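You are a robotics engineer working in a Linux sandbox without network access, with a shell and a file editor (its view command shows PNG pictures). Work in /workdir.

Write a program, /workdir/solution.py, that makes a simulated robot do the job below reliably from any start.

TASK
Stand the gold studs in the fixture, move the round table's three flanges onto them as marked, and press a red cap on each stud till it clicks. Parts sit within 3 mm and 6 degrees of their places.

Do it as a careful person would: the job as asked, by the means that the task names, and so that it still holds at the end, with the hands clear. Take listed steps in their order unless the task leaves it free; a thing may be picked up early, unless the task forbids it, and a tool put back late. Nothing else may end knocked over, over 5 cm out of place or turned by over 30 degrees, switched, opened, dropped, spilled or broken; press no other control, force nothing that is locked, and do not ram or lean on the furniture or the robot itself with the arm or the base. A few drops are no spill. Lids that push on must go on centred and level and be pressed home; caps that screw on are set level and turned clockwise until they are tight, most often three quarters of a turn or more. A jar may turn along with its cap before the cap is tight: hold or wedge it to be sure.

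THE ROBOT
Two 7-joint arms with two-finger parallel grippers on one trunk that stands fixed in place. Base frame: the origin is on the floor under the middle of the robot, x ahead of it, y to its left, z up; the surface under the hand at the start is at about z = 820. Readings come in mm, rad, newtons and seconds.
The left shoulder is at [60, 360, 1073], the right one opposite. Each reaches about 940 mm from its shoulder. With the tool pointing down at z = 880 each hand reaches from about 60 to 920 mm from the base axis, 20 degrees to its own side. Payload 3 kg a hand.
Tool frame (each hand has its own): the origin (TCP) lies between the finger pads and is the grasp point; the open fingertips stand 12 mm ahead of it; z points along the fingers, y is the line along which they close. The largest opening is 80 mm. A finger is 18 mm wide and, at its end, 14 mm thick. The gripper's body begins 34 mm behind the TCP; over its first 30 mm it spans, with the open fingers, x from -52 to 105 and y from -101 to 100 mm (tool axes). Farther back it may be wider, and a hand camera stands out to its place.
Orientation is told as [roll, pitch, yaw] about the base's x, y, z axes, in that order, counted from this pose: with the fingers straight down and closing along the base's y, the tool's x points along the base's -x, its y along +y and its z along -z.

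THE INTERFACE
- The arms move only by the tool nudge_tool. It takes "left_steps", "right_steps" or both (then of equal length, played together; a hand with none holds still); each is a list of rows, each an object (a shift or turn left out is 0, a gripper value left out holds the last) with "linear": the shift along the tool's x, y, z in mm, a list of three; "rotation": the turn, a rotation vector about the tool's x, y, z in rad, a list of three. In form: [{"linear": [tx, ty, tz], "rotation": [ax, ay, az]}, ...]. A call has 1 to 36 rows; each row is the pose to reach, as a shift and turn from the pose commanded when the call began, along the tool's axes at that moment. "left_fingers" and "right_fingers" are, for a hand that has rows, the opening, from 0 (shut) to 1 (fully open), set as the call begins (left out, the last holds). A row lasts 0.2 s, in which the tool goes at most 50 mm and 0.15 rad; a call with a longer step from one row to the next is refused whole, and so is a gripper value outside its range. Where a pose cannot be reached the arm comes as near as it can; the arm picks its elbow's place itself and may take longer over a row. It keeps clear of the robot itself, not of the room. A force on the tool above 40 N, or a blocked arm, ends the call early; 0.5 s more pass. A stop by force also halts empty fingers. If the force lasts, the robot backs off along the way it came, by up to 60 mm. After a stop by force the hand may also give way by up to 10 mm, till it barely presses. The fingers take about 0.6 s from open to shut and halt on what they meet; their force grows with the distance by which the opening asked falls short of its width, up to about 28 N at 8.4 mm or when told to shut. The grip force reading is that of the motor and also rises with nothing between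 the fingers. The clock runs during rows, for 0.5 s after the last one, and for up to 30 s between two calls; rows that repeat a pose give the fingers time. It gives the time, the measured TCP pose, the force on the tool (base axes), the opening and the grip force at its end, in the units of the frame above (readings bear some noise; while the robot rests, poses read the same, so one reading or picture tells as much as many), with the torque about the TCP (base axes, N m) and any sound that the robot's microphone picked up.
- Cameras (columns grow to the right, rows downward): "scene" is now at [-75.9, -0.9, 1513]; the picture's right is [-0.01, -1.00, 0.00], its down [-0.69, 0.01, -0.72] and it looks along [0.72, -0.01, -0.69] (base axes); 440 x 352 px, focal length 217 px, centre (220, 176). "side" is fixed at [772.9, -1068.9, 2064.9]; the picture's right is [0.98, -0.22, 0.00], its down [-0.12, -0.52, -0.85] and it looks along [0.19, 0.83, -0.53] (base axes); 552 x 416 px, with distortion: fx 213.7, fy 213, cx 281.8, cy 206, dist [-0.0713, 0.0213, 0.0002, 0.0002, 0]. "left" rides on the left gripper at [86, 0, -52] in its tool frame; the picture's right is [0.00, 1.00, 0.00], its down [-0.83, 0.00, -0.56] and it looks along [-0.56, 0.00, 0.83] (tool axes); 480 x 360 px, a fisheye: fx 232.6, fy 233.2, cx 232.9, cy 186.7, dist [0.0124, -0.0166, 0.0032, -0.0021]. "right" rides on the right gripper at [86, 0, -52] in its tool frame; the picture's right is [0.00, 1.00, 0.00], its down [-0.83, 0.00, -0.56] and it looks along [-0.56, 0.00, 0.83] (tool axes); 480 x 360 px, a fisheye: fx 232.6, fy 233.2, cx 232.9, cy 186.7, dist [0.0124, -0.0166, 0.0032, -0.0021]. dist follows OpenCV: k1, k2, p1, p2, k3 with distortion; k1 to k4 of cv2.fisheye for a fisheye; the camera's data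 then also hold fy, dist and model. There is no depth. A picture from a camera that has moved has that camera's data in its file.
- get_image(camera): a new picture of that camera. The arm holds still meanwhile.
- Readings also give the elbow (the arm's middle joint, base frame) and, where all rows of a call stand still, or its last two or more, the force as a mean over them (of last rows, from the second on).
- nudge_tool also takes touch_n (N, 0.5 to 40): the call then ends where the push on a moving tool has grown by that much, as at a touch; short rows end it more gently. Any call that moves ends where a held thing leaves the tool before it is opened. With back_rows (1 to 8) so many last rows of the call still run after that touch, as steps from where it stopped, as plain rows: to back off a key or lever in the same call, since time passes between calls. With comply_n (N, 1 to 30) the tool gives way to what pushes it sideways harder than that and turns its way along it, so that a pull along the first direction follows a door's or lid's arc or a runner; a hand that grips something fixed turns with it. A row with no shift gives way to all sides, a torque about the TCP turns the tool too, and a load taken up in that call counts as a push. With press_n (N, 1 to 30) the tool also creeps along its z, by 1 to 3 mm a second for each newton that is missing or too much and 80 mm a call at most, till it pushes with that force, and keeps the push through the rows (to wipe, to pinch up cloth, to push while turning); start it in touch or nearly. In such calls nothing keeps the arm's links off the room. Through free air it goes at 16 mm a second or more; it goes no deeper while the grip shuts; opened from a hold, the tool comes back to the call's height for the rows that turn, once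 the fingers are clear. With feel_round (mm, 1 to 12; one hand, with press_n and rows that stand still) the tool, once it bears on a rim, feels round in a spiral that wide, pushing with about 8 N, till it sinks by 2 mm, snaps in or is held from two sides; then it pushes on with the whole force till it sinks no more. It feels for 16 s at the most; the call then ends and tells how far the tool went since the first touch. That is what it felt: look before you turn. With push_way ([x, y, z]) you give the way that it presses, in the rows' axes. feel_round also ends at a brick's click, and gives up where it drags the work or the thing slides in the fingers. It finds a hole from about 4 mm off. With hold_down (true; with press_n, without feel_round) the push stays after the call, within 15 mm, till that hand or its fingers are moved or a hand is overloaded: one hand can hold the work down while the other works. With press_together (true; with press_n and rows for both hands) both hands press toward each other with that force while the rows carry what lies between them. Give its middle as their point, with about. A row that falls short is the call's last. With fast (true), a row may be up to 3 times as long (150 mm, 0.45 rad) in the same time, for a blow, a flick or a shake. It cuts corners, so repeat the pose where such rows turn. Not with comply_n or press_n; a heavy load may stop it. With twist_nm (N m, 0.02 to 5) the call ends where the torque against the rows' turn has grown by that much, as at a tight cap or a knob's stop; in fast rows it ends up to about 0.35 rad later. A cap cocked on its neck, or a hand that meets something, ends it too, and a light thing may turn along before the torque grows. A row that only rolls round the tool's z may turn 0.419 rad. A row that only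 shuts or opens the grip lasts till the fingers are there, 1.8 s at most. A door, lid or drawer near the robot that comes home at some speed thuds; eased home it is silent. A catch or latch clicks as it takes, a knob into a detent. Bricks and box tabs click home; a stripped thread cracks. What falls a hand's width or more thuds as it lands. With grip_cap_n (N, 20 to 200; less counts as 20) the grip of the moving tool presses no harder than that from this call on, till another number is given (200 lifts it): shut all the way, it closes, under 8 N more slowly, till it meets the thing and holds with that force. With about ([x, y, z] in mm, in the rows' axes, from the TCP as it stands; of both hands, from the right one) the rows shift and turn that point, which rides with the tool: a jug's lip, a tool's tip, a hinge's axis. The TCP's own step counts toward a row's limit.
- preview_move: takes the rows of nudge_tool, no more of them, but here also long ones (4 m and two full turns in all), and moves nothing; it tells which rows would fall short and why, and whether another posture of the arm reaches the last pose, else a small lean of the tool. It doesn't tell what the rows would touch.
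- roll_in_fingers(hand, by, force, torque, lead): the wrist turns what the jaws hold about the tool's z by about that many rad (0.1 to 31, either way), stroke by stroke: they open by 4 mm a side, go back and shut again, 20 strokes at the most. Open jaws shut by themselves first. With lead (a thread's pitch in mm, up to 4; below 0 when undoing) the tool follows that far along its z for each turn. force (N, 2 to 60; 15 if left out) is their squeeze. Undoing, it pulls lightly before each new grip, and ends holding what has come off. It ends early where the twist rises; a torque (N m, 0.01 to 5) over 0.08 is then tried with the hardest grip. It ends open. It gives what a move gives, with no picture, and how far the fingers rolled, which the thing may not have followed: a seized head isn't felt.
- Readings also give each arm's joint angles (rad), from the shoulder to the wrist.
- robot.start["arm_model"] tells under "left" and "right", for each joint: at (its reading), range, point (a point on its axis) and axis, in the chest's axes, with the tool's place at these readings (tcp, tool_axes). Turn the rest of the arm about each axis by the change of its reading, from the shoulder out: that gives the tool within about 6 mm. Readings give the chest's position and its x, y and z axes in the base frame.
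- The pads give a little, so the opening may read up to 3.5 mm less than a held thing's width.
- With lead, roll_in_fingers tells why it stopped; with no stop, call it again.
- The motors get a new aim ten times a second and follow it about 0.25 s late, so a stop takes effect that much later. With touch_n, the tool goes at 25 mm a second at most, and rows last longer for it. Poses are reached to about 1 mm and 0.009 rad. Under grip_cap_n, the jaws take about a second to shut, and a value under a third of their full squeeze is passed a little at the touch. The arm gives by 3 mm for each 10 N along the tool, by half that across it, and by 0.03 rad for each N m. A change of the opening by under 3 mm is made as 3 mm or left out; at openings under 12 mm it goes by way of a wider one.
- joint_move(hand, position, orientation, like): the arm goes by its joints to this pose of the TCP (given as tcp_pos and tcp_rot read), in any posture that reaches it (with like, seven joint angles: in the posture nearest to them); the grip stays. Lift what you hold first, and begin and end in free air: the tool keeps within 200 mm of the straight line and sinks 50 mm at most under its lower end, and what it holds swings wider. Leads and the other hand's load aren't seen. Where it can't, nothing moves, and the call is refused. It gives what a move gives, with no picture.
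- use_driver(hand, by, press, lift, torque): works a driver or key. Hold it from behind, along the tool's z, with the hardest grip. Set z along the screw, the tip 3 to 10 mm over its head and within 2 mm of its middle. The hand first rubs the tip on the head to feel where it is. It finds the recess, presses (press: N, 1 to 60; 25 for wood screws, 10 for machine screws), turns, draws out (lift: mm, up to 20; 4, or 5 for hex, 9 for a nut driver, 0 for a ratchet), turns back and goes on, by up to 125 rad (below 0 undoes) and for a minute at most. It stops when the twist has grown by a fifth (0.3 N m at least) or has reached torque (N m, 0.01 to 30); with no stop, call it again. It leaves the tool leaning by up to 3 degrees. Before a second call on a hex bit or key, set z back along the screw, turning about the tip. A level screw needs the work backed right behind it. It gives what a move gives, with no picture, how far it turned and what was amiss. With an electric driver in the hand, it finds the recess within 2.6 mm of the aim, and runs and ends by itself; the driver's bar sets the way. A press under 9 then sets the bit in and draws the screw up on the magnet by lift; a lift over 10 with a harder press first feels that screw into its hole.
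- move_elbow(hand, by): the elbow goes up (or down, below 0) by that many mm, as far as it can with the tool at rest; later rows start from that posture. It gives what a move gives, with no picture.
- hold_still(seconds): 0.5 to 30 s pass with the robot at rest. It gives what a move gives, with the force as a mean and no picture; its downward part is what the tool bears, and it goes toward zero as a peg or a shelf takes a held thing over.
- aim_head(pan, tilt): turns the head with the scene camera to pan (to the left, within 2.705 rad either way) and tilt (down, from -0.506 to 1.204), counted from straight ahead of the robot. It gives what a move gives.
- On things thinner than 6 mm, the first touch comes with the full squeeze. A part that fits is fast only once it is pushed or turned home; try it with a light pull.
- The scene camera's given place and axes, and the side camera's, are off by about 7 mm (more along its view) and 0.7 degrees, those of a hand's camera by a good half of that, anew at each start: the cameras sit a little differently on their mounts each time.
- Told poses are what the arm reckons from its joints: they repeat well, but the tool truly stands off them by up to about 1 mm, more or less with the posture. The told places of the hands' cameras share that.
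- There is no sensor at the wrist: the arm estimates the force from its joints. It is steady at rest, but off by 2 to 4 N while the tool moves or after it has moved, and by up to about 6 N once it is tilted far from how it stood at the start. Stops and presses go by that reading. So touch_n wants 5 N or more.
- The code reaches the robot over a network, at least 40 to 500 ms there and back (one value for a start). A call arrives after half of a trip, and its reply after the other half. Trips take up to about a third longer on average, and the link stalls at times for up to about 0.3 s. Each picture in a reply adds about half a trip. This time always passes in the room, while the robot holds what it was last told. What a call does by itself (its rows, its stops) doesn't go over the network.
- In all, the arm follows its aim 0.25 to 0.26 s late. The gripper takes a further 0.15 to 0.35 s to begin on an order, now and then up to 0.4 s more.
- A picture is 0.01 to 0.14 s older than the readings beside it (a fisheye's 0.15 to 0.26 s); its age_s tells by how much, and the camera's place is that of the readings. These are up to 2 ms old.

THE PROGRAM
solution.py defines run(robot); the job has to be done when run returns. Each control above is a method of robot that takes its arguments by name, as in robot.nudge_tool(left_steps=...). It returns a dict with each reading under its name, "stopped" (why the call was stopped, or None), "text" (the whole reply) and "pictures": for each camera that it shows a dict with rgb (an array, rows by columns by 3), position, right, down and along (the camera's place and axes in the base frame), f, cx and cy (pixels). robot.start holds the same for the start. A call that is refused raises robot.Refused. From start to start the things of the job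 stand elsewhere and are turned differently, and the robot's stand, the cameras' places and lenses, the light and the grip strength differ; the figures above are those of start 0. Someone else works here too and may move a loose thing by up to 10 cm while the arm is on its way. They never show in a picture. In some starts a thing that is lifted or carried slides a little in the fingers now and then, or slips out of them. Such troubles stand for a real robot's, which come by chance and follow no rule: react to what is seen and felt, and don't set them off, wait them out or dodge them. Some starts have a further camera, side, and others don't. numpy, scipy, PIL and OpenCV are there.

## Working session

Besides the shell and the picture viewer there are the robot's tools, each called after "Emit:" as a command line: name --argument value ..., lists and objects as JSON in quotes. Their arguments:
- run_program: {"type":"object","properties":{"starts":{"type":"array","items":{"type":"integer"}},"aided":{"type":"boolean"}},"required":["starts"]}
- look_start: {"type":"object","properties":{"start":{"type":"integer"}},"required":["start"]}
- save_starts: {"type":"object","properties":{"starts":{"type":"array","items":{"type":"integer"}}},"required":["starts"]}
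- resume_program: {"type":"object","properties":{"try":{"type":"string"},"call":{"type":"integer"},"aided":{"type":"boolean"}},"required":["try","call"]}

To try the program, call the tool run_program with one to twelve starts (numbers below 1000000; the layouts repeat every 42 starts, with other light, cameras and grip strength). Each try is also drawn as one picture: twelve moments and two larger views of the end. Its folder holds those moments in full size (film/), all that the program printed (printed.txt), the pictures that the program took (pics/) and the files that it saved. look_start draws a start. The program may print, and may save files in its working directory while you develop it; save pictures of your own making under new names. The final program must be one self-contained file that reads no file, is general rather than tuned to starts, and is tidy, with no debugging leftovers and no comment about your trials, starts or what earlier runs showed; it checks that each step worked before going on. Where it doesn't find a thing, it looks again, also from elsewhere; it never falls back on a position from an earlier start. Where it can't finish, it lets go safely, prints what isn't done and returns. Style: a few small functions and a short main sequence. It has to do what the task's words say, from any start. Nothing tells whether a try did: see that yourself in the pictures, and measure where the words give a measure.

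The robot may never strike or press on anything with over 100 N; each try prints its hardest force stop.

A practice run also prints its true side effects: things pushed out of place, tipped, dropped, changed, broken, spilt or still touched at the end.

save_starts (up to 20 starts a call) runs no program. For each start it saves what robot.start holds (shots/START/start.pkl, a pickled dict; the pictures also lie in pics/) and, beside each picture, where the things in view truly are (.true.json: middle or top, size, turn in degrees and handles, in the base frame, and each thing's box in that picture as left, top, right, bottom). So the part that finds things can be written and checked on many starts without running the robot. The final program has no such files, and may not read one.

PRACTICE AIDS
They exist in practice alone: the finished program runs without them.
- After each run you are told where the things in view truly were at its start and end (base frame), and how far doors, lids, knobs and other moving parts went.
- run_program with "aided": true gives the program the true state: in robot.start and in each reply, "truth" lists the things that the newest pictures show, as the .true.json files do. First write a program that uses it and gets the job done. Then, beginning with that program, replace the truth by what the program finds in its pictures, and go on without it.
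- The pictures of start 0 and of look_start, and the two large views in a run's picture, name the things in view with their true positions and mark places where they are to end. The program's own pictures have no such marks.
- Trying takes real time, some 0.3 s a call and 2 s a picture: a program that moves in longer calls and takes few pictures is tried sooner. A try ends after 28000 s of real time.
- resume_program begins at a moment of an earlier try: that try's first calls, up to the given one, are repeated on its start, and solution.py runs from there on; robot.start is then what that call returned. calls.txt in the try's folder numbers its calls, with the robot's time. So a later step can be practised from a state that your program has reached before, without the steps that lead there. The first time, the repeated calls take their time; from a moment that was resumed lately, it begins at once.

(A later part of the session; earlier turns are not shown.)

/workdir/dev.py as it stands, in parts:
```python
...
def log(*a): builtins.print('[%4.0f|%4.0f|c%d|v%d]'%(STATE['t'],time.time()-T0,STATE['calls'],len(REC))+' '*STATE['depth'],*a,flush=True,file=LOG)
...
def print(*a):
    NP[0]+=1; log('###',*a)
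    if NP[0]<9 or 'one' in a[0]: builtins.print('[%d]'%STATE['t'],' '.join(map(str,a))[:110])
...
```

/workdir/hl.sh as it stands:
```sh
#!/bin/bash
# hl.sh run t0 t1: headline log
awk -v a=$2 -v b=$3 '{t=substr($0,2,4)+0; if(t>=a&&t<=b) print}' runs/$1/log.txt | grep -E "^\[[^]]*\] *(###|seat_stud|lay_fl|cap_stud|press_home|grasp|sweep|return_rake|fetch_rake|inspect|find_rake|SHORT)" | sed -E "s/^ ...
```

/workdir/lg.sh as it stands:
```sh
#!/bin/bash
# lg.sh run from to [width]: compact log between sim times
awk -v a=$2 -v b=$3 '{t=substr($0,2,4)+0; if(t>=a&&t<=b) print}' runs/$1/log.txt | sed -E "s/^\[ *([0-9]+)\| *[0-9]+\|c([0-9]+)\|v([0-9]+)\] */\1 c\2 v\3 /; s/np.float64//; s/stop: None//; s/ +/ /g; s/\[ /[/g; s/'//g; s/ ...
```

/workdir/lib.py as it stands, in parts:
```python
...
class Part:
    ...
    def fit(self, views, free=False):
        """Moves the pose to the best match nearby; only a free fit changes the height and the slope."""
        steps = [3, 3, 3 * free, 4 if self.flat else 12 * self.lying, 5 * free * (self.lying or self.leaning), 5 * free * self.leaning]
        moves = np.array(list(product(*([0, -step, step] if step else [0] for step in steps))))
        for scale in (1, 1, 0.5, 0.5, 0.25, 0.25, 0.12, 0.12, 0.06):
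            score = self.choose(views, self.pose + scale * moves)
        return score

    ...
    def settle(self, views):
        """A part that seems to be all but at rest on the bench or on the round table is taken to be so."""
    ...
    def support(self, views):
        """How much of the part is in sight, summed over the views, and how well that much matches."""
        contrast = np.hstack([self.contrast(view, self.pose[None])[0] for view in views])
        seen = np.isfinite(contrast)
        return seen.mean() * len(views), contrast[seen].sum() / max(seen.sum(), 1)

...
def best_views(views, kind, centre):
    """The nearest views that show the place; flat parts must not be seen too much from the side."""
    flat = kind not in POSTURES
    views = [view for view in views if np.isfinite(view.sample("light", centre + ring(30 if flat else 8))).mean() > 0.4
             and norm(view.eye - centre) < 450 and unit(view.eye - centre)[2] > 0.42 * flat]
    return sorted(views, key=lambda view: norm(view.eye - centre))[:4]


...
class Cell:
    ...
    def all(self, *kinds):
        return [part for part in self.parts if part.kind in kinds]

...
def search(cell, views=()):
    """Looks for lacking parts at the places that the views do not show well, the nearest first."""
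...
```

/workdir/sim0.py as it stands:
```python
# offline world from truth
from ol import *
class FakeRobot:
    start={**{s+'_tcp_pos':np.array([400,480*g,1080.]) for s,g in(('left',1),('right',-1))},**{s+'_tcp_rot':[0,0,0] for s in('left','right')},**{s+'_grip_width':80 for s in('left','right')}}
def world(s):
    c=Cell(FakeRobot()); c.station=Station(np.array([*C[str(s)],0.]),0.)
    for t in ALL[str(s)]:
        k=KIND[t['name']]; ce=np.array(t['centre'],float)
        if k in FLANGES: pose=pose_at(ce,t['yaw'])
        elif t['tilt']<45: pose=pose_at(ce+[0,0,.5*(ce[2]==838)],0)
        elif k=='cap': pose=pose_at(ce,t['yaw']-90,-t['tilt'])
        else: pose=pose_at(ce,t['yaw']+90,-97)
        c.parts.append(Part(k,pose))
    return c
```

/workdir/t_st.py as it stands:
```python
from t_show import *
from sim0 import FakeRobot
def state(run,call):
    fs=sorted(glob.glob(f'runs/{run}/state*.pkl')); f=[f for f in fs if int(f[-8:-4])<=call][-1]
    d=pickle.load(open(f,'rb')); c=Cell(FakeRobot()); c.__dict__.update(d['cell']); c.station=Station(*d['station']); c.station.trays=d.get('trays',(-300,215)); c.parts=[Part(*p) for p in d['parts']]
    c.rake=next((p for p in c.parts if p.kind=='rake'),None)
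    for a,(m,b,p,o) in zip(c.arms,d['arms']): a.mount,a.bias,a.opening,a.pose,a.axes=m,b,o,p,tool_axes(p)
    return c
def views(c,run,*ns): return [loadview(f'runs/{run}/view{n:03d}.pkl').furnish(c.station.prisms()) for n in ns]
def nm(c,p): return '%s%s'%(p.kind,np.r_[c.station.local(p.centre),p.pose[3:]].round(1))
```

```bash
cd /workdir; ./hl.sh 035_start186 700 1900; echo; ./hl.sh 035_start191 800 2500
```

```text
724 c448 v66 grasp right stud[-385 71 827 458 -97 ] [480 287 836 99 -30 0 ] 10 
744 c459 v67 find_rake 
757 c467 v69 fetch_rake 
766 c473 v70 grasp right rake[-180 -940 823 82 0 ] [691 -669 844 7 0 0 ] 10 
794 c490 v72 grasp right rake[-340 -258 823 73 0 ] [537 10 844 117 45 0 ] 10 
804 c495 v72 sweep right [-285 73 862 186 45 0 ] [-198 0 862 186 45 0 ] [-186 -10 849 186 45 0 ] [-197 -73 849
847 c525 v76 grasp right stud[-147 -144 838 0 0 ] [717 80 842 40 -12 0 ] 10 
862 c535 v77 return_rake 
867 c541 v78 grasp right rake[-339 -258 823 74 0 ] [513 -77 844 30 0 0 ] 10 
889 c552 v79 seat_stud stud[-430 -368 838 60 0 ] 
901 c560 v80 grasp left stud[-429 -368 838 60 0 ] [435 -143 847 -0 0 0 ] 10 
921 c571 v81 seat_stud stud[-429 -213 838 150 0 ] 
928 c577 v82 grasp left stud[-428 -213 838 150 0 ] [436 11 847 30 0 0 ] 10 
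947 c588 v83 seat_stud stud[-429 -38 838 -0 0 ] 
952 c594 v84 grasp left stud[-429 -38 838 -0 0 ] [435 186 847 -0 0 0 ] 10 
969 c604 v85 seat_stud stud[-385 -324 838 -0 0 ] 
975 c610 v86 grasp left stud[-385 -324 838 -0 0 ] [480 -99 847 -60 0 0 ] 10 
992 c620 v87 seat_stud stud[-385 -191 838 449 0 ] 
998 c626 v88 grasp left stud[-384 -190 838 449 0 ] [480 34 847 0 0 0 ] 10 
1015 c637 v89 seat_stud stud[-384 -147 838 29 0 ] 
1021 c643 v90 grasp left stud[-385 -147 838 29 0 ] [480 77 847 45 0 0 ] 10 
1037 c653 v91 inspect 
1074 c688 v99 grasp left brass[64 -110 891 129 0 ] [933 143 904 -188 45 0 ] 20 
1085 c694 v99 SHORT left at [520 224 942 -60 44 0 ] goal [409 546 879 -60 44 0 ] rows 15 from [565 216 942 -74
1085 c694 v99 ### Setback: a brass has slipped out
1094 c704 v101 inspect 
1121 c728 v107 lay_flange brass[-321 -32 823 31 0 ] 
1128 c734 v108 grasp left brass[-320 -31 823 30 0 ] [558 169 835 31 0 0 ] 17 
1148 c745 v109 press_home brass[-240 150 839 -90 -0] 
1159 c751 v109 SHORT left at [625 374 889 0 -0 0 ] goal [625 375 893 0 -0 0 ] rows 4 from [625 375 864 0 -0 0 
1166 c757 v110 grasp left blue[-128 -0 891 89 0 ] [709 224 901 -88 0 0 ] 17 
1187 c768 v111 lay_flange blue[-431 336 823 209 0 ] 
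1191 c774 v112 grasp left blue[-431 335 823 209 0 ] [446 537 833 29 0 0 ] 17 
1210 c785 v113 press_home blue[-240 -100 839 89 0 ] 
1221 c791 v113 SHORT left at [624 125 887 -0 -0 0 ] goal [625 125 892 0 -0 0 ] rows 4 from [625 125 863 0 -0 0
1235 c804 v115 grasp left copper[44 107 891 86 0 ] [883 341 903 -108 53 0 ] 17 
1252 c814 v116 lay_flange copper[-430 338 823 142 0 ] 
1259 c820 v117 grasp left copper[-430 338 823 142 0 ] [418 542 833 -37 0 0 ] 17 
1275 c830 v118 press_home copper[-240 25 839 89 -0] 
1286 c836 v118 SHORT left at [624 250 888 -180 0 0 ] goal [624 250 892 -180 0 0 ] rows 4 from [625 250 863 -18
1286 c836 v118 inspect 
1315 c861 v124 cap_stud cap[-430 -322 832 119 0 ] 
1323 c867 v125 grasp left cap[-430 -322 832 119 0 ] [434 -97 841 -30 0 0 ] 14 
1342 c876 v125 SHORT left at [625 421 867 -90 0 0 ] goal [625 421 873 -90 0 0 ] rows 1 from [625 421 873 -90 0
1345 c878 v125 cap_stud cap[-430 -257 832 149 0 ] 
1351 c884 v126 grasp left cap[-430 -257 832 149 0 ] [434 -32 841 -90 0 0 ] 14 
1369 c893 v126 SHORT left at [625 328 868 -119 0 0 ] goal [625 329 874 -119 -0 0 ] rows 1 from [625 329 874 -1
1372 c895 v126 cap_stud cap[-428 -434 832 -0 0 ] 
1378 c901 v127 grasp left cap[-427 -433 832 -0 0 ] [437 -208 841 -120 0 0 ] 14 
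1397 c910 v127 SHORT left at [625 297 868 -89 -0 0 ] goal [625 297 874 -89 -0 0 ] rows 1 from [625 297 874 -89
1400 c912 v127 cap_stud cap[-430 -170 832 -0 0 ] 
1404 c918 v128 grasp left cap[-429 -169 832 -0 0 ] [436 55 841 -90 0 0 ] 14 
1420 c926 v128 SHORT left at [626 203 868 -90 0 0 ] goal [625 203 874 -90 0 0 ] rows 1 from [625 203 874 -90 0
1423 c928 v128 cap_stud cap[-427 -84 832 299 0 ] 
1428 c934 v129 grasp left cap[-428 -83 832 299 0 ] [436 141 841 -90 0 0 ] 14 
1443 c942 v129 SHORT left at [625 171 867 -90 -0 0 ] goal [626 171 873 -90 -0 0 ] rows 1 from [626 171 873 -90
1445 c944 v129 cap_stud cap[-428 -126 832 -0 0 ] 
1450 c950 v130 grasp left cap[-428 -126 832 -0 0 ] [437 98 841 -90 0 0 ] 14 
1465 c958 v130 SHORT left at [625 79 868 -90 0 0 ] goal [625 78 874 -90 0 0 ] rows 1 from [625 78 874 -90 0 0 
1467 c960 v130 inspect 
1501 c990 v137 grasp left cap[-235 104 854 -119 -0 ] [633 331 863 20 0 0 ] 14 
1518 c1001 v138 inspect 
1552 c1033 v146 inspect 
1832 c1284 v205 ### Setback: not all parts were found (stud)

813 c417 v62 grasp left rake[-340 -258 823 105 0 ] [587 -28 844 -28 35 0 ] 10 
830 c423 v62 sweep left [-285 73 862 -176 35 0 ] [-196 41 862 -176 35 0 ] [-196 41 849 -176 35 0 ] [-196 -62 8
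882 c452 v66 grasp left stud[-168 -132 838 0 0 ] [746 142 847 30 0 0 ] 10 
902 c462 v67 return_rake 
919 c471 v68 grasp right rake[-429 72 823 45 0 ] [453 314 844 195 45 0 ] 10 
947 c484 v69 seat_stud stud[-213 -405 844 0 0 ] 
971 c510 v70 grasp right stud[-213 -405 844 0 0 ] [702 -130 853 0 0 0 ] 10 
989 c520 v71 ### Setback: a stud was out of the left hand's reach
1001 c530 v73 seat_stud stud[-430 -499 838 -60 0 ] 
1016 c538 v74 grasp left stud[-430 -499 838 -60 0 ] [484 -225 847 -30 0 0 ] 10 
1041 c549 v75 seat_stud stud[-430 -323 838 90 0 ] 
1050 c555 v76 grasp left stud[-430 -323 838 90 0 ] [485 -49 847 30 0 0 ] 10 
1072 c566 v77 seat_stud stud[-429 -280 838 179 0 ] 
1081 c572 v78 grasp left stud[-429 -280 838 179 0 ] [486 -5 847 0 0 0 ] 10 
1103 c583 v79 seat_stud stud[-429 -169 838 29 0 ] 
1111 c589 v80 grasp left stud[-430 -169 838 29 0 ] [484 105 847 -60 0 0 ] 10 
1132 c600 v81 seat_stud stud[-430 -16 838 29 0 ] 
1139 c606 v82 grasp left stud[-430 -16 838 29 0 ] [484 258 847 -0 0 0 ] 10 
1159 c616 v83 seat_stud stud[-385 -411 838 -0 0 ] 
1167 c622 v84 grasp left stud[-384 -411 838 -0 0 ] [530 -136 847 30 0 0 ] 10 
1187 c632 v85 inspect 
1236 c667 v93 grasp left blue[-143 25 893 116 0 ] [796 312 905 -64 0 0 ] 17 
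1254 c677 v94 lay_flange blue[-429 116 823 121 0 ] 
1261 c683 v95 grasp left blue[-428 116 823 120 0 ] [462 377 833 -58 0 0 ] 17 
1280 c693 v96 press_home blue[-240 -100 839 89 0 ] 
1293 c699 v96 SHORT left at [674 174 888 -0 -0 0 ] goal [674 174 892 0 -0 0 ] rows 4 from [675 174 863 -0 -0 0
1306 c706 v97 grasp left copper[-0 127 891 -0 0 ] [918 375 904 -172 38 0 ] 17 
1313 c709 v97 SHORT left at [917 375 932 -172 38 0 ] goal [918 375 946 -172 38 0 ] rows 4 from [918 375 915 -1
1314 c710 v97 ### Setback: a copper has slipped out
1334 c722 v99 inspect 
1380 c752 v106 grasp left copper[5 128 891 -2 0 ] [922 376 904 -175 38 0 ] 17 
1389 c756 v106 ### Setback: the fingers missed a copper
1412 c769 v108 inspect 
1455 c798 v115 grasp left copper[1 131 891 -2 0 ] [922 380 904 -168 38 0 ] 17 
1462 c801 v115 SHORT left at [922 380 937 -169 38 0 ] goal [922 380 947 -168 37 0 ] rows 4 from [922 378 915 -
1463 c802 v115 ### Setback: a copper has slipped out
1485 c814 v117 inspect 
1531 c844 v124 grasp left copper[0 131 891 -1 0 ] [918 379 904 -174 38 0 ] 17 
1540 c848 v124 ### Setback: the fingers missed a copper
1562 c860 v126 inspect 
1606 c889 v133 grasp left copper[2 125 891 3 0 ] [922 373 904 -169 38 0 ] 17 
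1615 c893 v133 SHORT left at [922 373 942 -169 38 0 ] goal [922 372 946 -169 38 0 ] rows 4 from [922 373 917 -
1615 c893 v133 ### Setback: the fingers missed a copper
1637 c905 v135 inspect 
1681 c934 v142 grasp left copper[3 129 891 -0 0 ] [922 377 904 -172 38 0 ] 17 
1690 c938 v142 ### Setback: the fingers missed a copper
1712 c951 v144 inspect 
1756 c980 v151 grasp left copper[4 129 891 -0 0 ] [922 377 904 -173 38 0 ] 17 
1765 c984 v151 ### Setback: the fingers missed a copper
1785 c996 v153 inspect 
1829 c1025 v160 grasp left copper[5 126 891 -0 0 ] [923 374 904 -172 38 0 ] 17 
1838 c1029 v160 ### Setback: the fingers missed a copper
1859 c1041 v162 inspect 
1902 c1070 v169 grasp left copper[6 128 891 0 0 ] [914 429 904 -165 38 0 ] 17 
1924 c1081 v170 lay_flange copper[-428 134 823 98 0 ] 
1931 c1087 v171 grasp left copper[-428 134 823 97 0 ] [459 405 833 -81 0 0 ] 17 
1950 c1097 v172 press_home copper[-240 25 839 90 0] 
1963 c1103 v172 SHORT left at [675 299 888 -0 0 0 ] goal [675 299 892 -0 -0 0 ] rows 4 from [675 300 863 0 -0 
1976 c1110 v173 grasp left brass[24 -89 894 164 0 ] [934 212 907 -167 45 0 ] 17 
1997 c1120 v174 lay_flange brass[-428 95 823 245 0 ] 
2008 c1126 v175 grasp left brass[-428 95 823 244 0 ] [511 359 833 65 0 0 ] 17 
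2031 c1137 v176 press_home brass[-240 150 839 89 0] 
2044 c1143 v176 SHORT left at [674 425 887 -0 -0 0 ] goal [675 425 893 -0 -0 0 ] rows 4 from [675 424 864 0 -0
2044 c1143 v176 inspect 
2075 c1167 v182 cap_stud cap[-431 -453 832 120 0 ] 
2086 c1173 v183 grasp left cap[-431 -453 832 120 0 ] [483 -179 841 -30 0 0 ] 14 
2110 c1182 v183 SHORT left at [675 471 867 -90 0 0 ] goal [675 471 873 -90 0 0 ] rows 1 from [675 471 873 -90 
2113 c1184 v183 cap_stud cap[-426 -412 832 0 0 ] 
2121 c1190 v184 grasp left cap[-427 -411 832 0 0 ] [488 -136 841 -90 0 0 ] 14 
2144 c1199 v184 SHORT left at [675 379 868 -90 0 0 ] goal [675 379 874 -90 0 0 ] rows 1 from [675 379 874 -90 
2147 c1201 v184 cap_stud cap[-429 -366 832 89 0 ] 
2155 c1207 v185 grasp left cap[-429 -365 832 89 0 ] [485 -90 841 -90 0 0 ] 14 
2176 c1216 v185 SHORT left at [675 346 868 -89 -0 0 ] goal [675 346 874 -89 -0 0 ] rows 1 from [675 346 874 -8
2179 c1218 v185 cap_stud cap[-430 -212 832 480 0 ] 
2186 c1224 v186 grasp left cap[-431 -212 832 480 0 ] [484 62 841 -90 0 0 ] 14 
2205 c1232 v186 SHORT left at [675 254 868 -90 -0 0 ] goal [675 254 874 -90 -0 0 ] rows 1 from [675 254 874 -9
2208 c1234 v186 SHORT left at [675 252 893 -90 0 0 ] goal [676 252 898 -90 0 0 ] rows 3 from [675 253 878 -90 
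2208 c1234 v186 cap_stud cap[-431 -128 832 240 0 ] 
2215 c1240 v187 grasp left cap[-431 -128 832 240 0 ] [484 146 841 -90 0 0 ] 14 
2233 c1248 v187 SHORT left at [675 221 868 -90 0 0 ] goal [674 221 874 -90 0 0 ] rows 1 from [674 221 874 -90 
2236 c1250 v187 cap_stud cap[-426 -61 832 -30 0 ] 
2242 c1256 v188 grasp left cap[-426 -60 832 -30 0 ] [488 214 841 -90 0 0 ] 14 
2261 c1264 v188 SHORT left at [675 129 868 -90 0 0 ] goal [675 129 874 -90 -0 0 ] rows 1 from [675 129 874 -90
2264 c1266 v188 inspect 
2309 c1296 v195 grasp left cap[-235 104 853 -90 0] [687 380 862 10 0 0 ] 14 
2318 c1300 v195 ### Setback: the fingers missed a cap
2328 c1310 v197 inspect 
2371 c1339 v204 grasp left cap[-236 104 852 -90 0] [686 381 868 10 0 0 ] 14 
2380 c1343 v204 ### Setback: the fingers missed a cap
2391 c1353 v206 inspect 
2433 c1382 v213 grasp left cap[-235 104 852 -90 0] [687 381 867 10 0 0 ] 14 
2442 c1386 v213 ### Setback: the fingers missed a cap
2454 c1396 v215 inspect 
2495 c1425 v222 grasp left cap[-235 105 852 -90 0] [687 381 867 10 0 0 ] 14 
```

```bash
cd /workdir; ./lg.sh 035_start186 1466 1560 400; ./lg.sh 035_start191 2263 2330 400; cat t_show.py; ./lg.sh 035_start191 1296 1316 200; ./lg.sh 035_start191 1375 1392 200
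```

```text
1466 c959 v130 nudge l {f: 0.35} @ [-239.8 -146.1 868.3] F [-1.8 1.8 1.2] w 28.1 
1467 c960 v130 inspect 
1493 c984 v136 review 6 lacking [] stud[-240. 195.1 850.5 90.4 0.1] stud[-240.4 103.3 850.5 -0.5 0.3] stud[-240. 70.6 851.2 -60.5 -0.7] stud[-240.4 -21. 850.6 -0.1 0.3] stud[-240. -54.2 851. 59.9 -0.3] stud[-240.2 -145.8 850.6 -0.1 0.1] brass[-240.9 150.6 839.5 -90.1 0. ] blue[-239.8 -99.4 839.4 89.5 0. ] copper[-240. 25.2 838.9 89.7 0. ] cap[-239.4 196.2 859.4 -90. 0.3] cap[-235.1 104. 854.9 -119
1493 c984 v136 tidy cap[-235.1 104. 854.9 -119.7 -0. ] 2.4 
1500 c987 v136 nudge l {f: (0.36)} @ [-231.8 105.7 950.6] F [0.1 2.6 0.8] w 28.1 
1501 c990 v137 confirm cap[-235.3 104.7 854.9 -119.7 -0. ] sup 1.00 0.96 err [4.7 1. -5.1] tyaw 135.0 tilt 0
1501 c990 v137 grasp left cap[-235.3 104.7 854.9 -119.7 -0. ] [633.5 331.3 863.9 20. 0. 0. ] 14.0 
1504 c991 v137 nudge l {touch_n: 7} @ [-231.1 106.1 864. ] F [-1.4 2.1 1.1] w 28.1 
1506 c992 v137 nudge l {f: 0.0} @ [-231.2 106.2 863.7] F [-1.4 1.7 1.3] w 12.8 
1507 c993 v137 set_aside left 
1514 c996 v137 nudge l {touch_n: 6} @ [-425.9 -79.6 850.8] F [0.1 2.5 0.1] w 12.8 stop: stopped in row 12 (left hand): the force on the tool changed by as muc 
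1515 c997 v137 nudge l {touch_n: 6} @ [-425.9 -79.5 850.8] F [-0.3 2.7 0.1] w 12.8 stop: stopped in row 3 (left hand): the force on the tool changed by as much 
1516 c998 v137 nudge l {f: 0.35} @ [-425.9 -79.5 850.8] F [-0.4 2.1 0. ] w 27.8 
1518 c1001 v138 confirm cap[-423.1 -78.1 832. 29.8 0. ] sup 1.00 0.80 err [11. 6. -15.] tyaw 145.0 tilt 0
1518 c1001 v138 inspect 
1542 c1025 v144 review 6 lacking [cap] stud[-240. 195.1 850.5 90.4 0.1] stud[-240.4 103.3 850.5 -0.5 0.3] stud[-240. 70.6 851.2 -60.5 -0.7] stud[-240.4 -21. 850.6 -0.1 0.3] stud[-240. -54.2 851. 59.9 -0.3] stud[-240.2 -145.8 850.6 -0.1 0.1] blue[-239.8 -99.4 839.6 89.5 0. ] copper[-239.8 25.2 838.9 89.5 0. ] cap[-239.3 70.8 859.6 -90.1 -0.3] cap[-239.1 -21.5 859.2 -90.2 0. ] cap[-239.1 -54.4 858.9
1542 c1025 v144 look_round [450.1 135.1 829. ] 
1552 c1033 v146 review 2 lacking [] brass[-440.5 -39.5 823. 100.5 0. ] cap[-433.2 -84.8 846. 0. 0. ] cap[-447.3 5. 846.5 0. 0. ]
1552 c1033 v146 inspect 
2263 c1265 v188 nudge l {f: 0.35} @ [-240.4 -145.7 865.4] F [0. 0.3 1.6] w 28.3 
2264 c1266 v188 inspect 
2298 c1290 v194 review 6 lacking [] stud[-240.5 196. 851.2 90.6 0.1] stud[-240.8 103.8 851.8 -0.1 0.1] stud[-240.2 71.5 851. -60. 0.4] stud[-240.2 -20.2 851.6 -0.5 0.2] stud[-240.4 -54. 851.9 60.3 0. ] stud[-240. -146.5 851.6 60.1 0. ] blue[-239.6 -99.3 839.7 89.6 0. ] copper[-239.8 25.2 839.5 91.5 0. ] brass[-239.8 150.4 839.6 90.7 0. ] cap[-238.5 196.2 858.7 -90.1 0. ] cap[-233.8 104.5 853.9 -90
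2298 c1290 v194 tidy cap[-233.8 104.5 853.9 -90.1 0.2] 2.4 
2306 c1293 v194 nudge l {f: (0.36)} @ [-226. 105.4 950.3] F [-1.1 0.9 -1. ] w 28.3 
2309 c1296 v195 confirm cap[-235.7 104.2 853.9 -90.1 0.2] sup 1.00 0.88 err [4.3 1.1 -6.1] tyaw 14.0 tilt 0
2309 c1296 v195 grasp left cap[-235.7 104.2 853.9 -90.1 0.2] [687.1 380.5 862.9 10. 0. 0. ] 14.0 
2313 c1297 v195 nudge l {touch_n: 7} @ [-227.7 105.7 862.3] F [-0.2 1.2 -0.8] w 28.3 
2314 c1298 v195 nudge l {f: 0.0} @ [-227.6 105.4 862.6] F [1.6 1.1 1.6] w 0.0 
2316 c1299 v195 nudge l {f: (0.36)} @ [-227.6 105.6 862.6] F [0.2 0.5 0. ] w 29.1 
2318 c1300 v195 ### Setback: the fingers missed a cap
2318 c1300 v195 recover 
2320 c1302 v195 look_round [681.1 379.5 840. ] 
2328 c1310 v197 review 2 lacking [] stud[-240.5 196. 851.2 90.6 0.1] stud[-240.8 103.8 851.8 -0.1 0.1] stud[-240.2 71.5 851. -60. 0.4] stud[-240.2 -20.2 851.6 -0.5 0.2] stud[-240.4 -54. 851.9 60.3 0. ] copper[-240.1 25.2 839.7 91.2 0. ] brass[-241.3 150. 840.2 89. 0. ] cap[-239.1 196. 859.2 -90.1 0. ] cap[-240.4 103.3 859.1 -90.1 0.2] cap[-239.8 70.6 859.8 -89.6 -0.1] cap[-239. -21.7 859.4 -90.3 0
2328 c1310 v197 inspect 
# t_show.py run n,n,.. [kind] : crops of views with true outlines
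from ol import *
import sys

def tparts(v):
    out=[]
    for t in v.truth or []:
        k=KIND.get(t['name'])
        if not k: continue
        ce=np.array(t['centre'],float)
        if k in FLANGES: pose=pose_at(ce,t['yaw'])
        elif k=='rake': pose=pose_at([*ce[:2],ce[2]-14],t['yaw'])
        elif t['tilt']<45: pose=pose_at(ce,0)
        elif k=='cap': pose=pose_at(ce,t['yaw']-90,-t['tilt'])
        else: pose=pose_at(ce,t['yaw']+90,-97)
        out.append(Part(k,pose))
    return out
if __name__=='__main__':
    run=sys.argv[1]; ims=[]
    crop=tuple(map(int,sys.argv[3].split(','))) if len(sys.argv)>3 else (140,90,330,300)
    s=float(sys.argv[4]) if len(sys.argv)>4 else 2
    for n in sys.argv[2].split(','):
        v=loadview(f'runs/{run}/view{int(n):03d}.pkl')
        ims.append(dots(v,[],s,crop,n))
    sheet(ims,int(sys.argv[5]) if len(sys.argv)>5 else 4)
1303 c703 v96 nudge l {f: (0.4)} @ [3.7 100.8 992.1] F [-1.5 -1. -0.3] w 31.6 
1306 c706 v97 confirm copper[-0. 127.4 891.5 -0. 0. ] sup 0.71 0.97 err [-0.1 -0.4 0.5] tyaw 180.0 tilt 0
1306 c706 v97 grasp left copper[-0. 127.4 891.5 -0. 0. ] [918.2 375.5 904.6 -172.8 38. 0. ] 17.0 
1310 c707 v97 nudge l {touch_n: 7} @ [3.2 100.3 905.1] F [0.2 -1.7 -2.1] w 31.6 
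1311 c708 v97 nudge l {f: 0.0} @ [3.3 100.1 905.6] F [0.6 0. 0.6] w 14.6 
1313 c709 v97 nudge l {} @ [2.9 100.5 932.8] F [-0.8 -1.5 -1.4] w 0.0 stop: stopped in row 3 (left hand): the held thing left the tool; the comman 
1313 c709 v97 SHORT left at [917.9 375.6 932.8 -172.6 38.1 0. ] goal [918.7 375.8 946.4 -172.6 38.2 0. ] rows 4 from [918.4 375.4 915.8 -173. 37.8 0. ] joints [-0.48, 1.08, 0.71, 1.18, -1.17, 0.54, -2
1314 c710 v97 ### Setback: a copper has slipped out
1314 c710 v97 recover 
1377 c749 v105 nudge l {f: (0.4)} @ [7.7 100. 991.1] F [-0.8 -1.3 -1.6] w 31.9 
1380 c752 v106 confirm copper[5.6 128.1 891.5 -2.2 0. ] sup 0.71 0.94 err [-0.4 0.3 0.5] tyaw 178.0 tilt 0
1380 c752 v106 grasp left copper[5.6 128.1 891.5 -2.2 0. ] [922.8 376. 904.6 -175.5 38. 0. ] 17.0 
1384 c753 v106 nudge l {touch_n: 7} @ [8.4 100.8 904.8] F [-0.4 -0.6 -1.2] w 31.9 
1386 c754 v106 nudge l {f: 0.0} @ [8.3 99.4 909.5] F [0.4 -2.2 -1.5] w 0.0 stop: stopped in row 1 (left hand): the held thing left the tool; the comman 
1387 c755 v106 nudge l {f: (0.4)} @ [8.2 99.3 909.4] F [0.2 -2.5 -2.3] w 31.9 
1389 c756 v106 ### Setback: the fingers missed a copper
1389 c756 v106 recover 
1391 c758 v106 look_round [920.8 402.7 895. ] 
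1391 c759 v106 preview: left hand would fall short: row 3, 4, 5, 6, 7, 8 (row 3: the arm is stretched; short by 10.0 mm and 0.454 rad;
```

```bash
cd /workdir; python t_show.py 035_start186 130,131,132,133,134,135,136 100,60,380,320 1.5 4
```

```text
(no output)
```

View /workdir/v/m1.png

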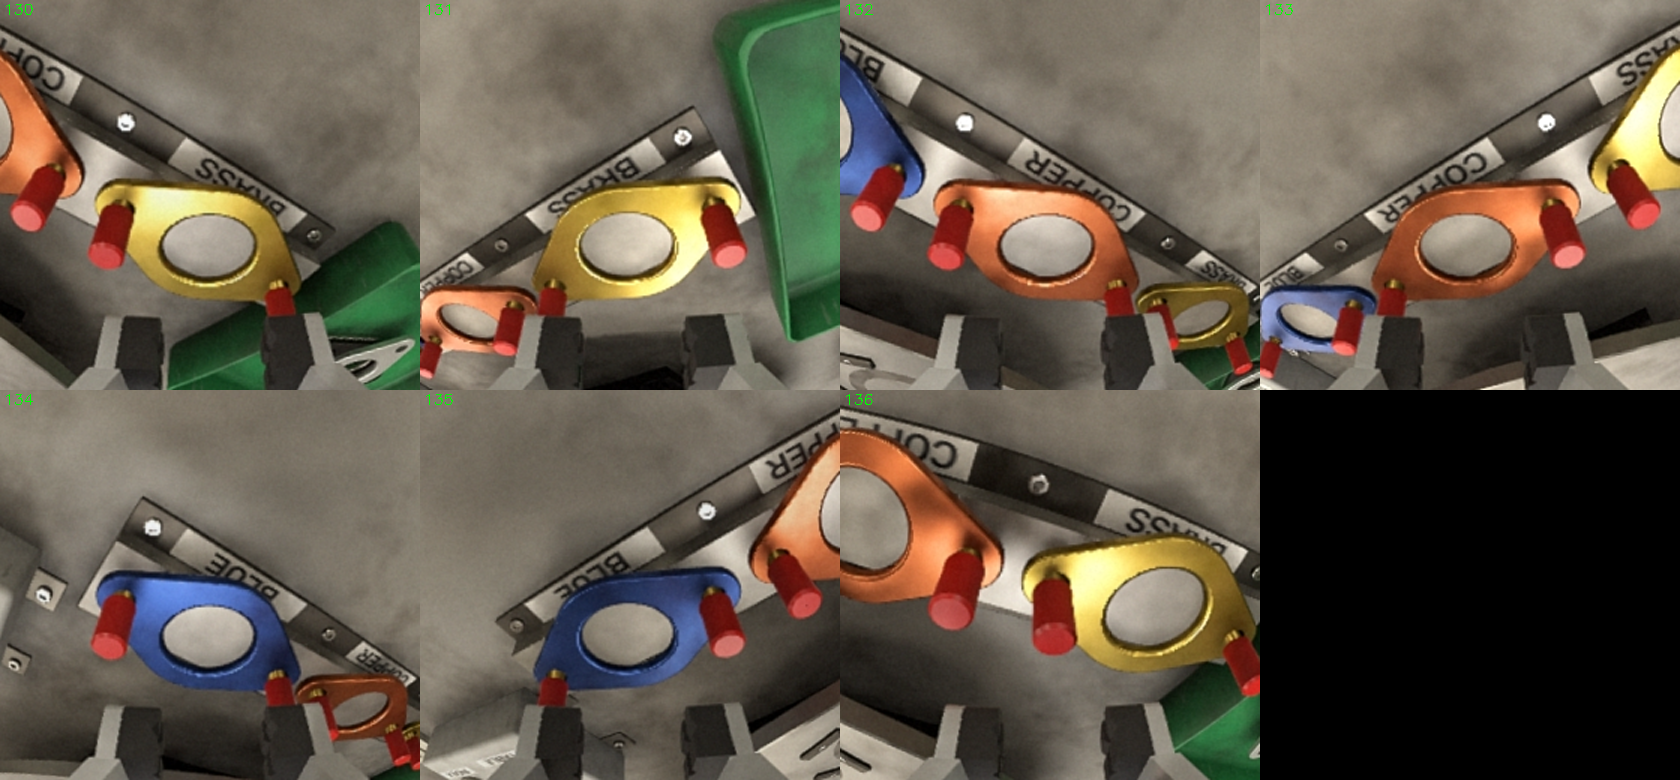

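```bash
cd /workdir; cat > t_x.py <<'E'
from t_st import *
for run,call,ns in (('035_start186',960,range(130,136)),('035_start191',1266,range(188,194))):
    c=state(run,call); vs=views(c,run,*ns)
    for p in c.all('cap'):
        near=[v for v in best_views(vs,p.kind,p.centre) if norm(v.eye-p.centre)<270]
        print(nm(c,p),[vs.index(v) for v in near],[np.round(p.support([v]),2) for v in near])
        s=p.fit(near,free=True); print('   fit',nm(c,p),s); p.settle(near); print('   settle',nm(c,p))
E
python t_x.py
```

```text
cap[-240.   196.   860.   -90.     0.3    0. ] [1, 3] [array([1.  , 0.71]), array([0.78, 0.89])]
   fit cap[-239.4  196.2  859.4  -90.     0.3    0. ] 1.0812098
   settle cap[-239.4  196.2  859.4  -90.     0.3    0. ]
cap[-240.   104.   860.  -119.7   -0.     0. ] [0, 3] [array([1.  , 0.79]), array([1. , 0.8])]
   fit cap[-235.1  104.   854.9 -119.7   -0.     0. ] 1.4448195
   settle cap[-235.1  104.   854.9 -119.7   -0.     0. ]
cap[-240.    71.   860.   -90.1   -0.3    0. ] [0, 3, 5, 1] [array([1.  , 0.85]), array([1.  , 0.81]), array([0.7 , 0.86]), array([0.62, 0.72])]
   fit cap[-239.6   70.6  860.   -90.1   -0.3    0. ] 2.08528
   settle cap[-239.6   70.6  860.   -90.1   -0.3    0. ]
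cap[-240.   -21.   860.   -90.2    0.     0. ] [2, 5, 0] [array([1.  , 0.89]), array([1.  , 0.89]), array([0.75, 0.92])]
   fit cap[-239.3  -21.4  859.2  -90.2    0.     0. ] 1.9816781
   settle cap[-239.3  -21.4  859.2  -90.2    0.     0. ]
cap[-240.   -54.   860.   -90.    -0.5    0. ] [2, 5, 3] [array([1.  , 0.85]), array([1.  , 0.83]), array([0.62, 0.8 ])]
   fit cap[-239.3  -54.   859.2  -90.    -0.5    0. ] 1.6961524
   settle cap[-239.3  -54.   859.2  -90.    -0.5    0. ]
cap[-240. -146.  860.  -90.   -0.    0.] [4, 2] [array([1.  , 0.89]), array([0.75, 0.93])]
   fit cap[-239.1 -146.4  858.9  -90.    -0.     0. ] 1.3150996
   settle cap[-239.1 -146.4  858.9  -90.    -0.     0. ]
cap[-240.   196.   860.   -90.1    0.     0. ] [1, 3] [array([1.  , 0.73]), array([0.88, 0.82])]
   fit cap[-238.5  196.2  858.7  -90.1    0.     0. ] 1.1900418
   settle cap[-238.5  196.2  858.7  -90.1    0.     0. ]
cap[-240.   104.   860.   -90.1    0.2    0. ] [3, 0] [array([1.  , 0.79]), array([1.  , 0.75])]
   fit cap[-233.8  104.5  853.8  -90.1    0.2    0. ] 1.35408
   settle cap[-233.8  104.5  853.8  -90.1    0.2    0. ]
cap[-240.    71.   860.   -89.6   -0.1    0. ] [0, 3, 5, 1] [array([1.  , 0.83]), array([1.  , 0.82]), array([0.85, 0.9 ]), array([0.52, 0.72])]
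   fit cap[-239.8   70.6  860.2  -89.6   -0.1    0. ] 2.201676
   settle cap[-239.8   70.6  860.2  -89.6   -0.1    0. ]
cap[-240.   -21.   860.   -90.3    0.1    0. ] [2, 5, 0] [array([1.  , 0.86]), array([1.  , 0.91]), array([0.9 , 0.86])]
   fit cap[-239.   -21.4  859.4  -90.3    0.1    0. ] 2.061066
   settle cap[-239.   -21.4  859.4  -90.3    0.1    0. ]
cap[-240.  -54.  860.  -90.    0.    0.] [2, 5, 3] [array([1.  , 0.84]), array([1.  , 0.78]), array([0.52, 0.79])]
   fit cap[-239.   -53.6  858.5  -90.     0.     0. ] 1.6329038
   settle cap[-239.   -53.6  858.5  -90.     0.     0. ]
cap[-240. -146.  860.  -90.    0.    0.] [4, 2] [array([1.  , 0.85]), array([0.85, 0.92])]
   fit cap[-239.4 -146.6  859.4  -90.     0.     0. ] 1.3303702
   settle cap[-239.4 -146.6  859.4  -90.     0.     0. ]
```

```bash
cd /workdir; cat > t_x.py <<'E'
import glob,re,numpy as np
num=lambda s:np.array([float(x) for x in re.findall(r'-?\d+\.?\d*',s)])
rows=[]
for f in sorted(glob.glob('runs/03[2-5]_start*/log.txt')):
    L=open(f).read().split('\n')
    for i,l in enumerate(L):
        m=re.search(r'grasp (left|right) (brass|copper|blue)\[(.*?)\] \[(.*?)\] ([\d.]+)',l)
        if not m: continue
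        p,g=num(m[3]),num(m[4]); 
        if p[2]<880: continue
        res='ok'; w=None; z=[]
        for l2 in L[i+1:i+14]:
            if 'grasp' in l2: break
            mm=re.search(r"_fingers': 0.0\} @ \[(.*?)\].* w ([\d.]+)",l2)
            if mm and w is None: w=float(mm[2]); z.append(num(mm[1])[2])
            mm=re.search(r"touch_n': 7\} @ \[(.*?)\]",l2)
            if mm and not z: z.append(num(mm[1])[2])
            if '###' in l2: res=l2.split('Setback: ')[-1]+' +%ds'%(float(l2[1:5])-float(l[1:5])); break
            if 'confirm' in l2: break
        td=12.5*np.cos(np.radians(g[4]))+9*abs(np.sin(np.radians(g[4])))
        rows.append((abs(g[4]),f[5:17],m[1],m[2],p[:3],round(g[2]-td,1),np.round(np.array(z)-g[2],1),w,m[5],res))
for r in sorted(rows,key=lambda r:r[0]):
    if r[0]>25: print(*r)
for a in sorted({r[0] for r in rows}): print(a,sum(r[0]==a for r in rows),sum(r[0]==a and r[-1]!='ok' for r in rows))
E
python t_x.py
```

```text
(no output)
```

```bash
cd /workdir; ./hl.sh 035_start170 1000 2400; echo; ./hl.sh 035_start187 1000 1400; echo;  ./hl.sh 035_start175 560 1000 220
```

```text
1003 c610 v90 grasp right rake[-340 -232 823 21 0 ] [431 126 844 -9 0 0 ] 10 
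1024 c621 v91 seat_stud stud[-179 -503 838 0 0 ] 
1036 c629 v92 grasp left stud[-178 -503 838 0 0 ] [637 -128 847 -0 0 0 ] 10 
1057 c640 v93 seat_stud stud[-244 -576 838 0 0 ] 
1066 c646 v94 grasp left stud[-244 -576 838 0 0 ] [571 -201 847 30 0 0 ] 10 
1087 c657 v95 seat_stud stud[-237 -537 838 0 0 ] 
1095 c663 v96 grasp left stud[-236 -538 838 0 0 ] [578 -162 847 -0 0 0 ] 10 
1116 c674 v97 seat_stud stud[-431 -302 838 -0 0 ] 
1125 c680 v98 grasp left stud[-431 -301 838 -0 0 ] [384 73 847 -60 0 0 ] 10 
1144 c691 v99 seat_stud stud[-427 -345 838 360 0 ] 
1150 c697 v100 grasp left stud[-427 -345 838 360 0 ] [387 29 847 0 0 0 ] 10 
1170 c708 v101 seat_stud stud[-430 -588 838 -179 0 ] 
1177 c714 v102 grasp left stud[-430 -587 838 -179 0 ] [385 -212 847 15 0 0 ] 10 
1196 c725 v103 inspect 
1229 c755 v110 grasp left copper[29 152 892 9 0 ] [842 501 904 -6 -12 0 ] 17 
1235 c758 v110 SHORT left at [842 501 928 -6 -12 0 ] goal [844 502 946 -6 -12 0 ] rows 4 from [843 502 915 -6 
1236 c759 v110 ### Setback: a copper has slipped out
1244 c769 v112 inspect 
1278 c799 v119 grasp left copper[30 155 891 14 0 ] [832 554 905 29 -12 0 ] 17 
1284 c802 v119 SHORT left at [831 556 933 29 -11 0 ] goal [832 555 946 29 -11 0 ] rows 4 from [833 554 915 29 
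1285 c803 v119 ### Setback: a copper has slipped out
1294 c813 v121 inspect 
1328 c843 v128 grasp left copper[31 150 891 5 0 ] [841 498 905 -7 -12 0 ] 17 
1334 c847 v128 ### Setback: the fingers missed a copper
1343 c857 v130 inspect 
1374 c886 v137 grasp left copper[29 150 891 13 0 ] [840 499 905 -6 -12 0 ] 17 
1382 c890 v137 ### Setback: the fingers missed a copper
1390 c900 v139 inspect 
1424 c930 v146 grasp left copper[29 149 891 17 0 ] [835 498 903 -17 -12 0 ] 18 
1430 c933 v146 SHORT left at [836 498 927 -17 -12 0 ] goal [837 498 945 -17 -12 0 ] rows 4 from [836 498 914 -
1431 c934 v146 ### Setback: a copper has slipped out
1440 c944 v148 inspect 
1474 c974 v155 grasp left copper[29 151 891 10 0 ] [839 500 905 -9 -12 0 ] 17 
1479 c977 v155 SHORT left at [839 500 931 -9 -11 0 ] goal [840 500 947 -9 -11 0 ] rows 4 from [839 499 915 -9 
1480 c978 v155 ### Setback: a copper has slipped out
1490 c988 v157 inspect 
1523 c1018 v164 grasp left copper[31 157 891 11 0 ] [848 505 905 4 -12 0 ] 17 
1529 c1021 v164 SHORT left at [847 507 931 5 -11 0 ] goal [848 506 946 4 -11 0 ] rows 4 from [849 504 915 4 -1
1530 c1022 v164 ### Setback: a copper has slipped out
1539 c1032 v166 inspect 
1574 c1062 v173 grasp left copper[31 158 891 24 0 ] [824 550 905 53 -12 0 ] 17 
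1579 c1065 v173 SHORT left at [824 551 929 53 -12 0 ] goal [824 552 947 53 -12 0 ] rows 4 from [824 550 915 53
1580 c1066 v173 ### Setback: a copper has slipped out
1590 c1076 v175 inspect 
1624 c1106 v182 grasp left copper[31 154 891 24 0 ] [829 551 905 38 -12 0 ] 17 
1633 c1111 v182 SHORT left at [575 427 948 -52 -12 0 ] goal [550 414 947 -61 -11 0 ] rows 14 from [810 542 947
1633 c1111 v182 ### Setback: a copper has slipped out
1650 c1125 v184 ### Setback: the left hand did not get there (stopped in row 1 (left hand): the force on the t
1668 c1140 v187 ### Setback: a copper is not where it was
1690 c1156 v190 ### Setback: a copper is not where it was
1712 c1171 v193 ### Setback: a copper is not where it was
1730 c1187 v196 ### Setback: a copper is not where it was
1748 c1203 v199 ### Setback: a copper is not where it was
1771 c1224 v203 grasp left stud[-241 197 852 90 0] [574 568 861 -80 0 0 ] 10 
1800 c1241 v205 ### Setback: a copper is not where it was
1817 c1257 v208 grasp left stud[-240 -19 853 0 0] [574 355 862 -80 0 0 ] 10 
1825 c1262 v208 SHORT left at [469 315 888 -80 -0 0 ] goal [470 55 888 -55 -0 0 ] rows 16 from [553 348 900 -8
1825 c1262 v208 ### Setback: a stud has slipped out
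1843 c1278 v211 grasp left stud[-240 -51 854 59 0 ] [574 323 865 -80 -12 0 ] 10 
1878 c1295 v213 grasp left copper[-199 48 835 109 -5 -17 ] [596 406 852 -49 -6 0 ] 17 
1885 c1299 v213 ### Setback: the fingers missed a copper
1908 c1315 v216 ### Setback: a copper is not where it was
1928 c1330 v219 ### Setback: a copper is not where it was
1950 c1345 v222 ### Setback: a copper is not where it was
1970 c1360 v225 ### Setback: a copper is not where it was
1990 c1375 v228 ### Setback: a copper is not where it was
2010 c1390 v231 ### Setback: a copper is not where it was
2030 c1406 v234 ### Setback: a copper is not where it was
2053 c1422 v237 ### Setback: a copper is not where it was
2058 c1424 v237 ### Not done: 1 brass flange not in place, 1 copper flange not in place, 1 blue flange not in 

1000 c593 v83 grasp left stud[-385 -434 838 -120 0 ] [379 -109 847 15 0 0 ] 10 
1017 c603 v84 inspect 
1051 c633 v91 grasp left blue[-98 43 891 77 0 ] [693 362 905 -100 -12 0 ] 17 
1058 c638 v91 SHORT left at [575 345 948 -96 -11 0 ] goal [363 660 878 -90 -12 0 ] rows 19 from [654 356 947 -
1058 c638 v91 ### Setback: a blue has slipped out
1068 c648 v93 ### Setback: a blue is out of reach
1083 c658 v95 ### Setback: a blue is out of reach
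1114 c676 v98 grasp left blue[-165 114 823 45 0 ] [627 466 837 135 22 0 ] 40 
1121 c679 v98 SHORT left at [608 485 863 134 22 0 ] goal [606 487 867 135 21 0 ] rows 4 from [622 472 845 135 
1122 c680 v98 ### Setback: a blue has slipped out
1142 c692 v100 ### Setback: a blue is out of reach
1154 c702 v102 ### Setback: a blue is out of reach
1166 c712 v104 ### Setback: a blue is out of reach
1182 c723 v106 ### Setback: a blue is out of reach
1214 c746 v111 ### Setback: a blue is out of reach
1223 c748 v111 ### Not done: 1 brass flange not in place, 1 copper flange not in place, 1 blue flange not in p

566 c356 v54 grasp right cap[-341 -697 827 150 -90 ] [528 -425 836 150 -30 0 ] 14 
590 c372 v56 grasp right stud[-260 -204 838 0 0 ] [604 70 847 150 0 0 ] 10 
612 c388 v58 grasp right stud[-159 -82 838 0 0 ] [698 189 850 200 38 0 ] 10 
628 c398 v59 find_rake 
641 c406 v61 fetch_rake 
647 c412 v62 grasp right rake[-178 -940 823 81 0 ] [678 -710 844 36 0 0 ] 10 
673 c429 v64 grasp right rake[-339 -277 823 74 0 ] [537 41 844 104 45 0 ] 10 
681 c434 v64 SHORT right at [520 171 884 104 44 0 ] goal [579 234 884 184 45 0 ] rows 22 from [534 63 885 104 45 0 ] joints [0, 1, 0, 0, -0, 1, -0] time_s: 681
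681 c434 v64 ### Setback: the right hand did not get there (out of reach)
707 c457 v68 grasp right rake[-341 -235 823 87 0 ] [525 85 844 117 45 0 ] 10 
716 c462 v68 sweep right [-285 -40 862 184 45 0 ] [-190 -40 862 184 45 0 ] [-190 -40 855 184 45 0 ] [-176 -119 855 184 45 0 ] rise 0 grip [13 23 43 -30 -45 0 ]
784 c509 v76 grasp left rake[-342 -238 823 114 0 ] [503 78 844 -20 0 0 ] 10 
793 c514 v76 sweep left [-284 -112 862 60 0 0 ] [-189 -112 862 60 0 0 ] [-189 -112 855 60 0 0 ] [-173 -157 855 60 0 0 ] rise 0 grip [-31 -32 21 135 0 0 ]
857 c556 v83 grasp left rake[-339 -277 823 166 0 ] [480 7 844 16 0 0 ] 10 
866 c561 v83 sweep left [-259 -154 862 41 0 0 ] [-170 -121 862 41 0 0 ] [-170 -121 855 41 0 0 ] [-139 -158 855 41 0 0 ] rise 0 grip [-39 -21 21 150 -0 0 ]
946 c594 v87 grasp left rake[-340 -282 823 179 0 ] [571 -8 844 28 18 0 ] 10 
959 c600 v87 sweep left [-256 -153 862 -129 18 0 ] [-126 -153 862 -129 18 0 ] [-126 -153 849 -129 18 0 ] [-104 -171 849 -129 18 0 ] rise 0 grip [31 22 31 150 -17 0 ]
995 c623 v90 ### Setback: a stud is out of reach
```

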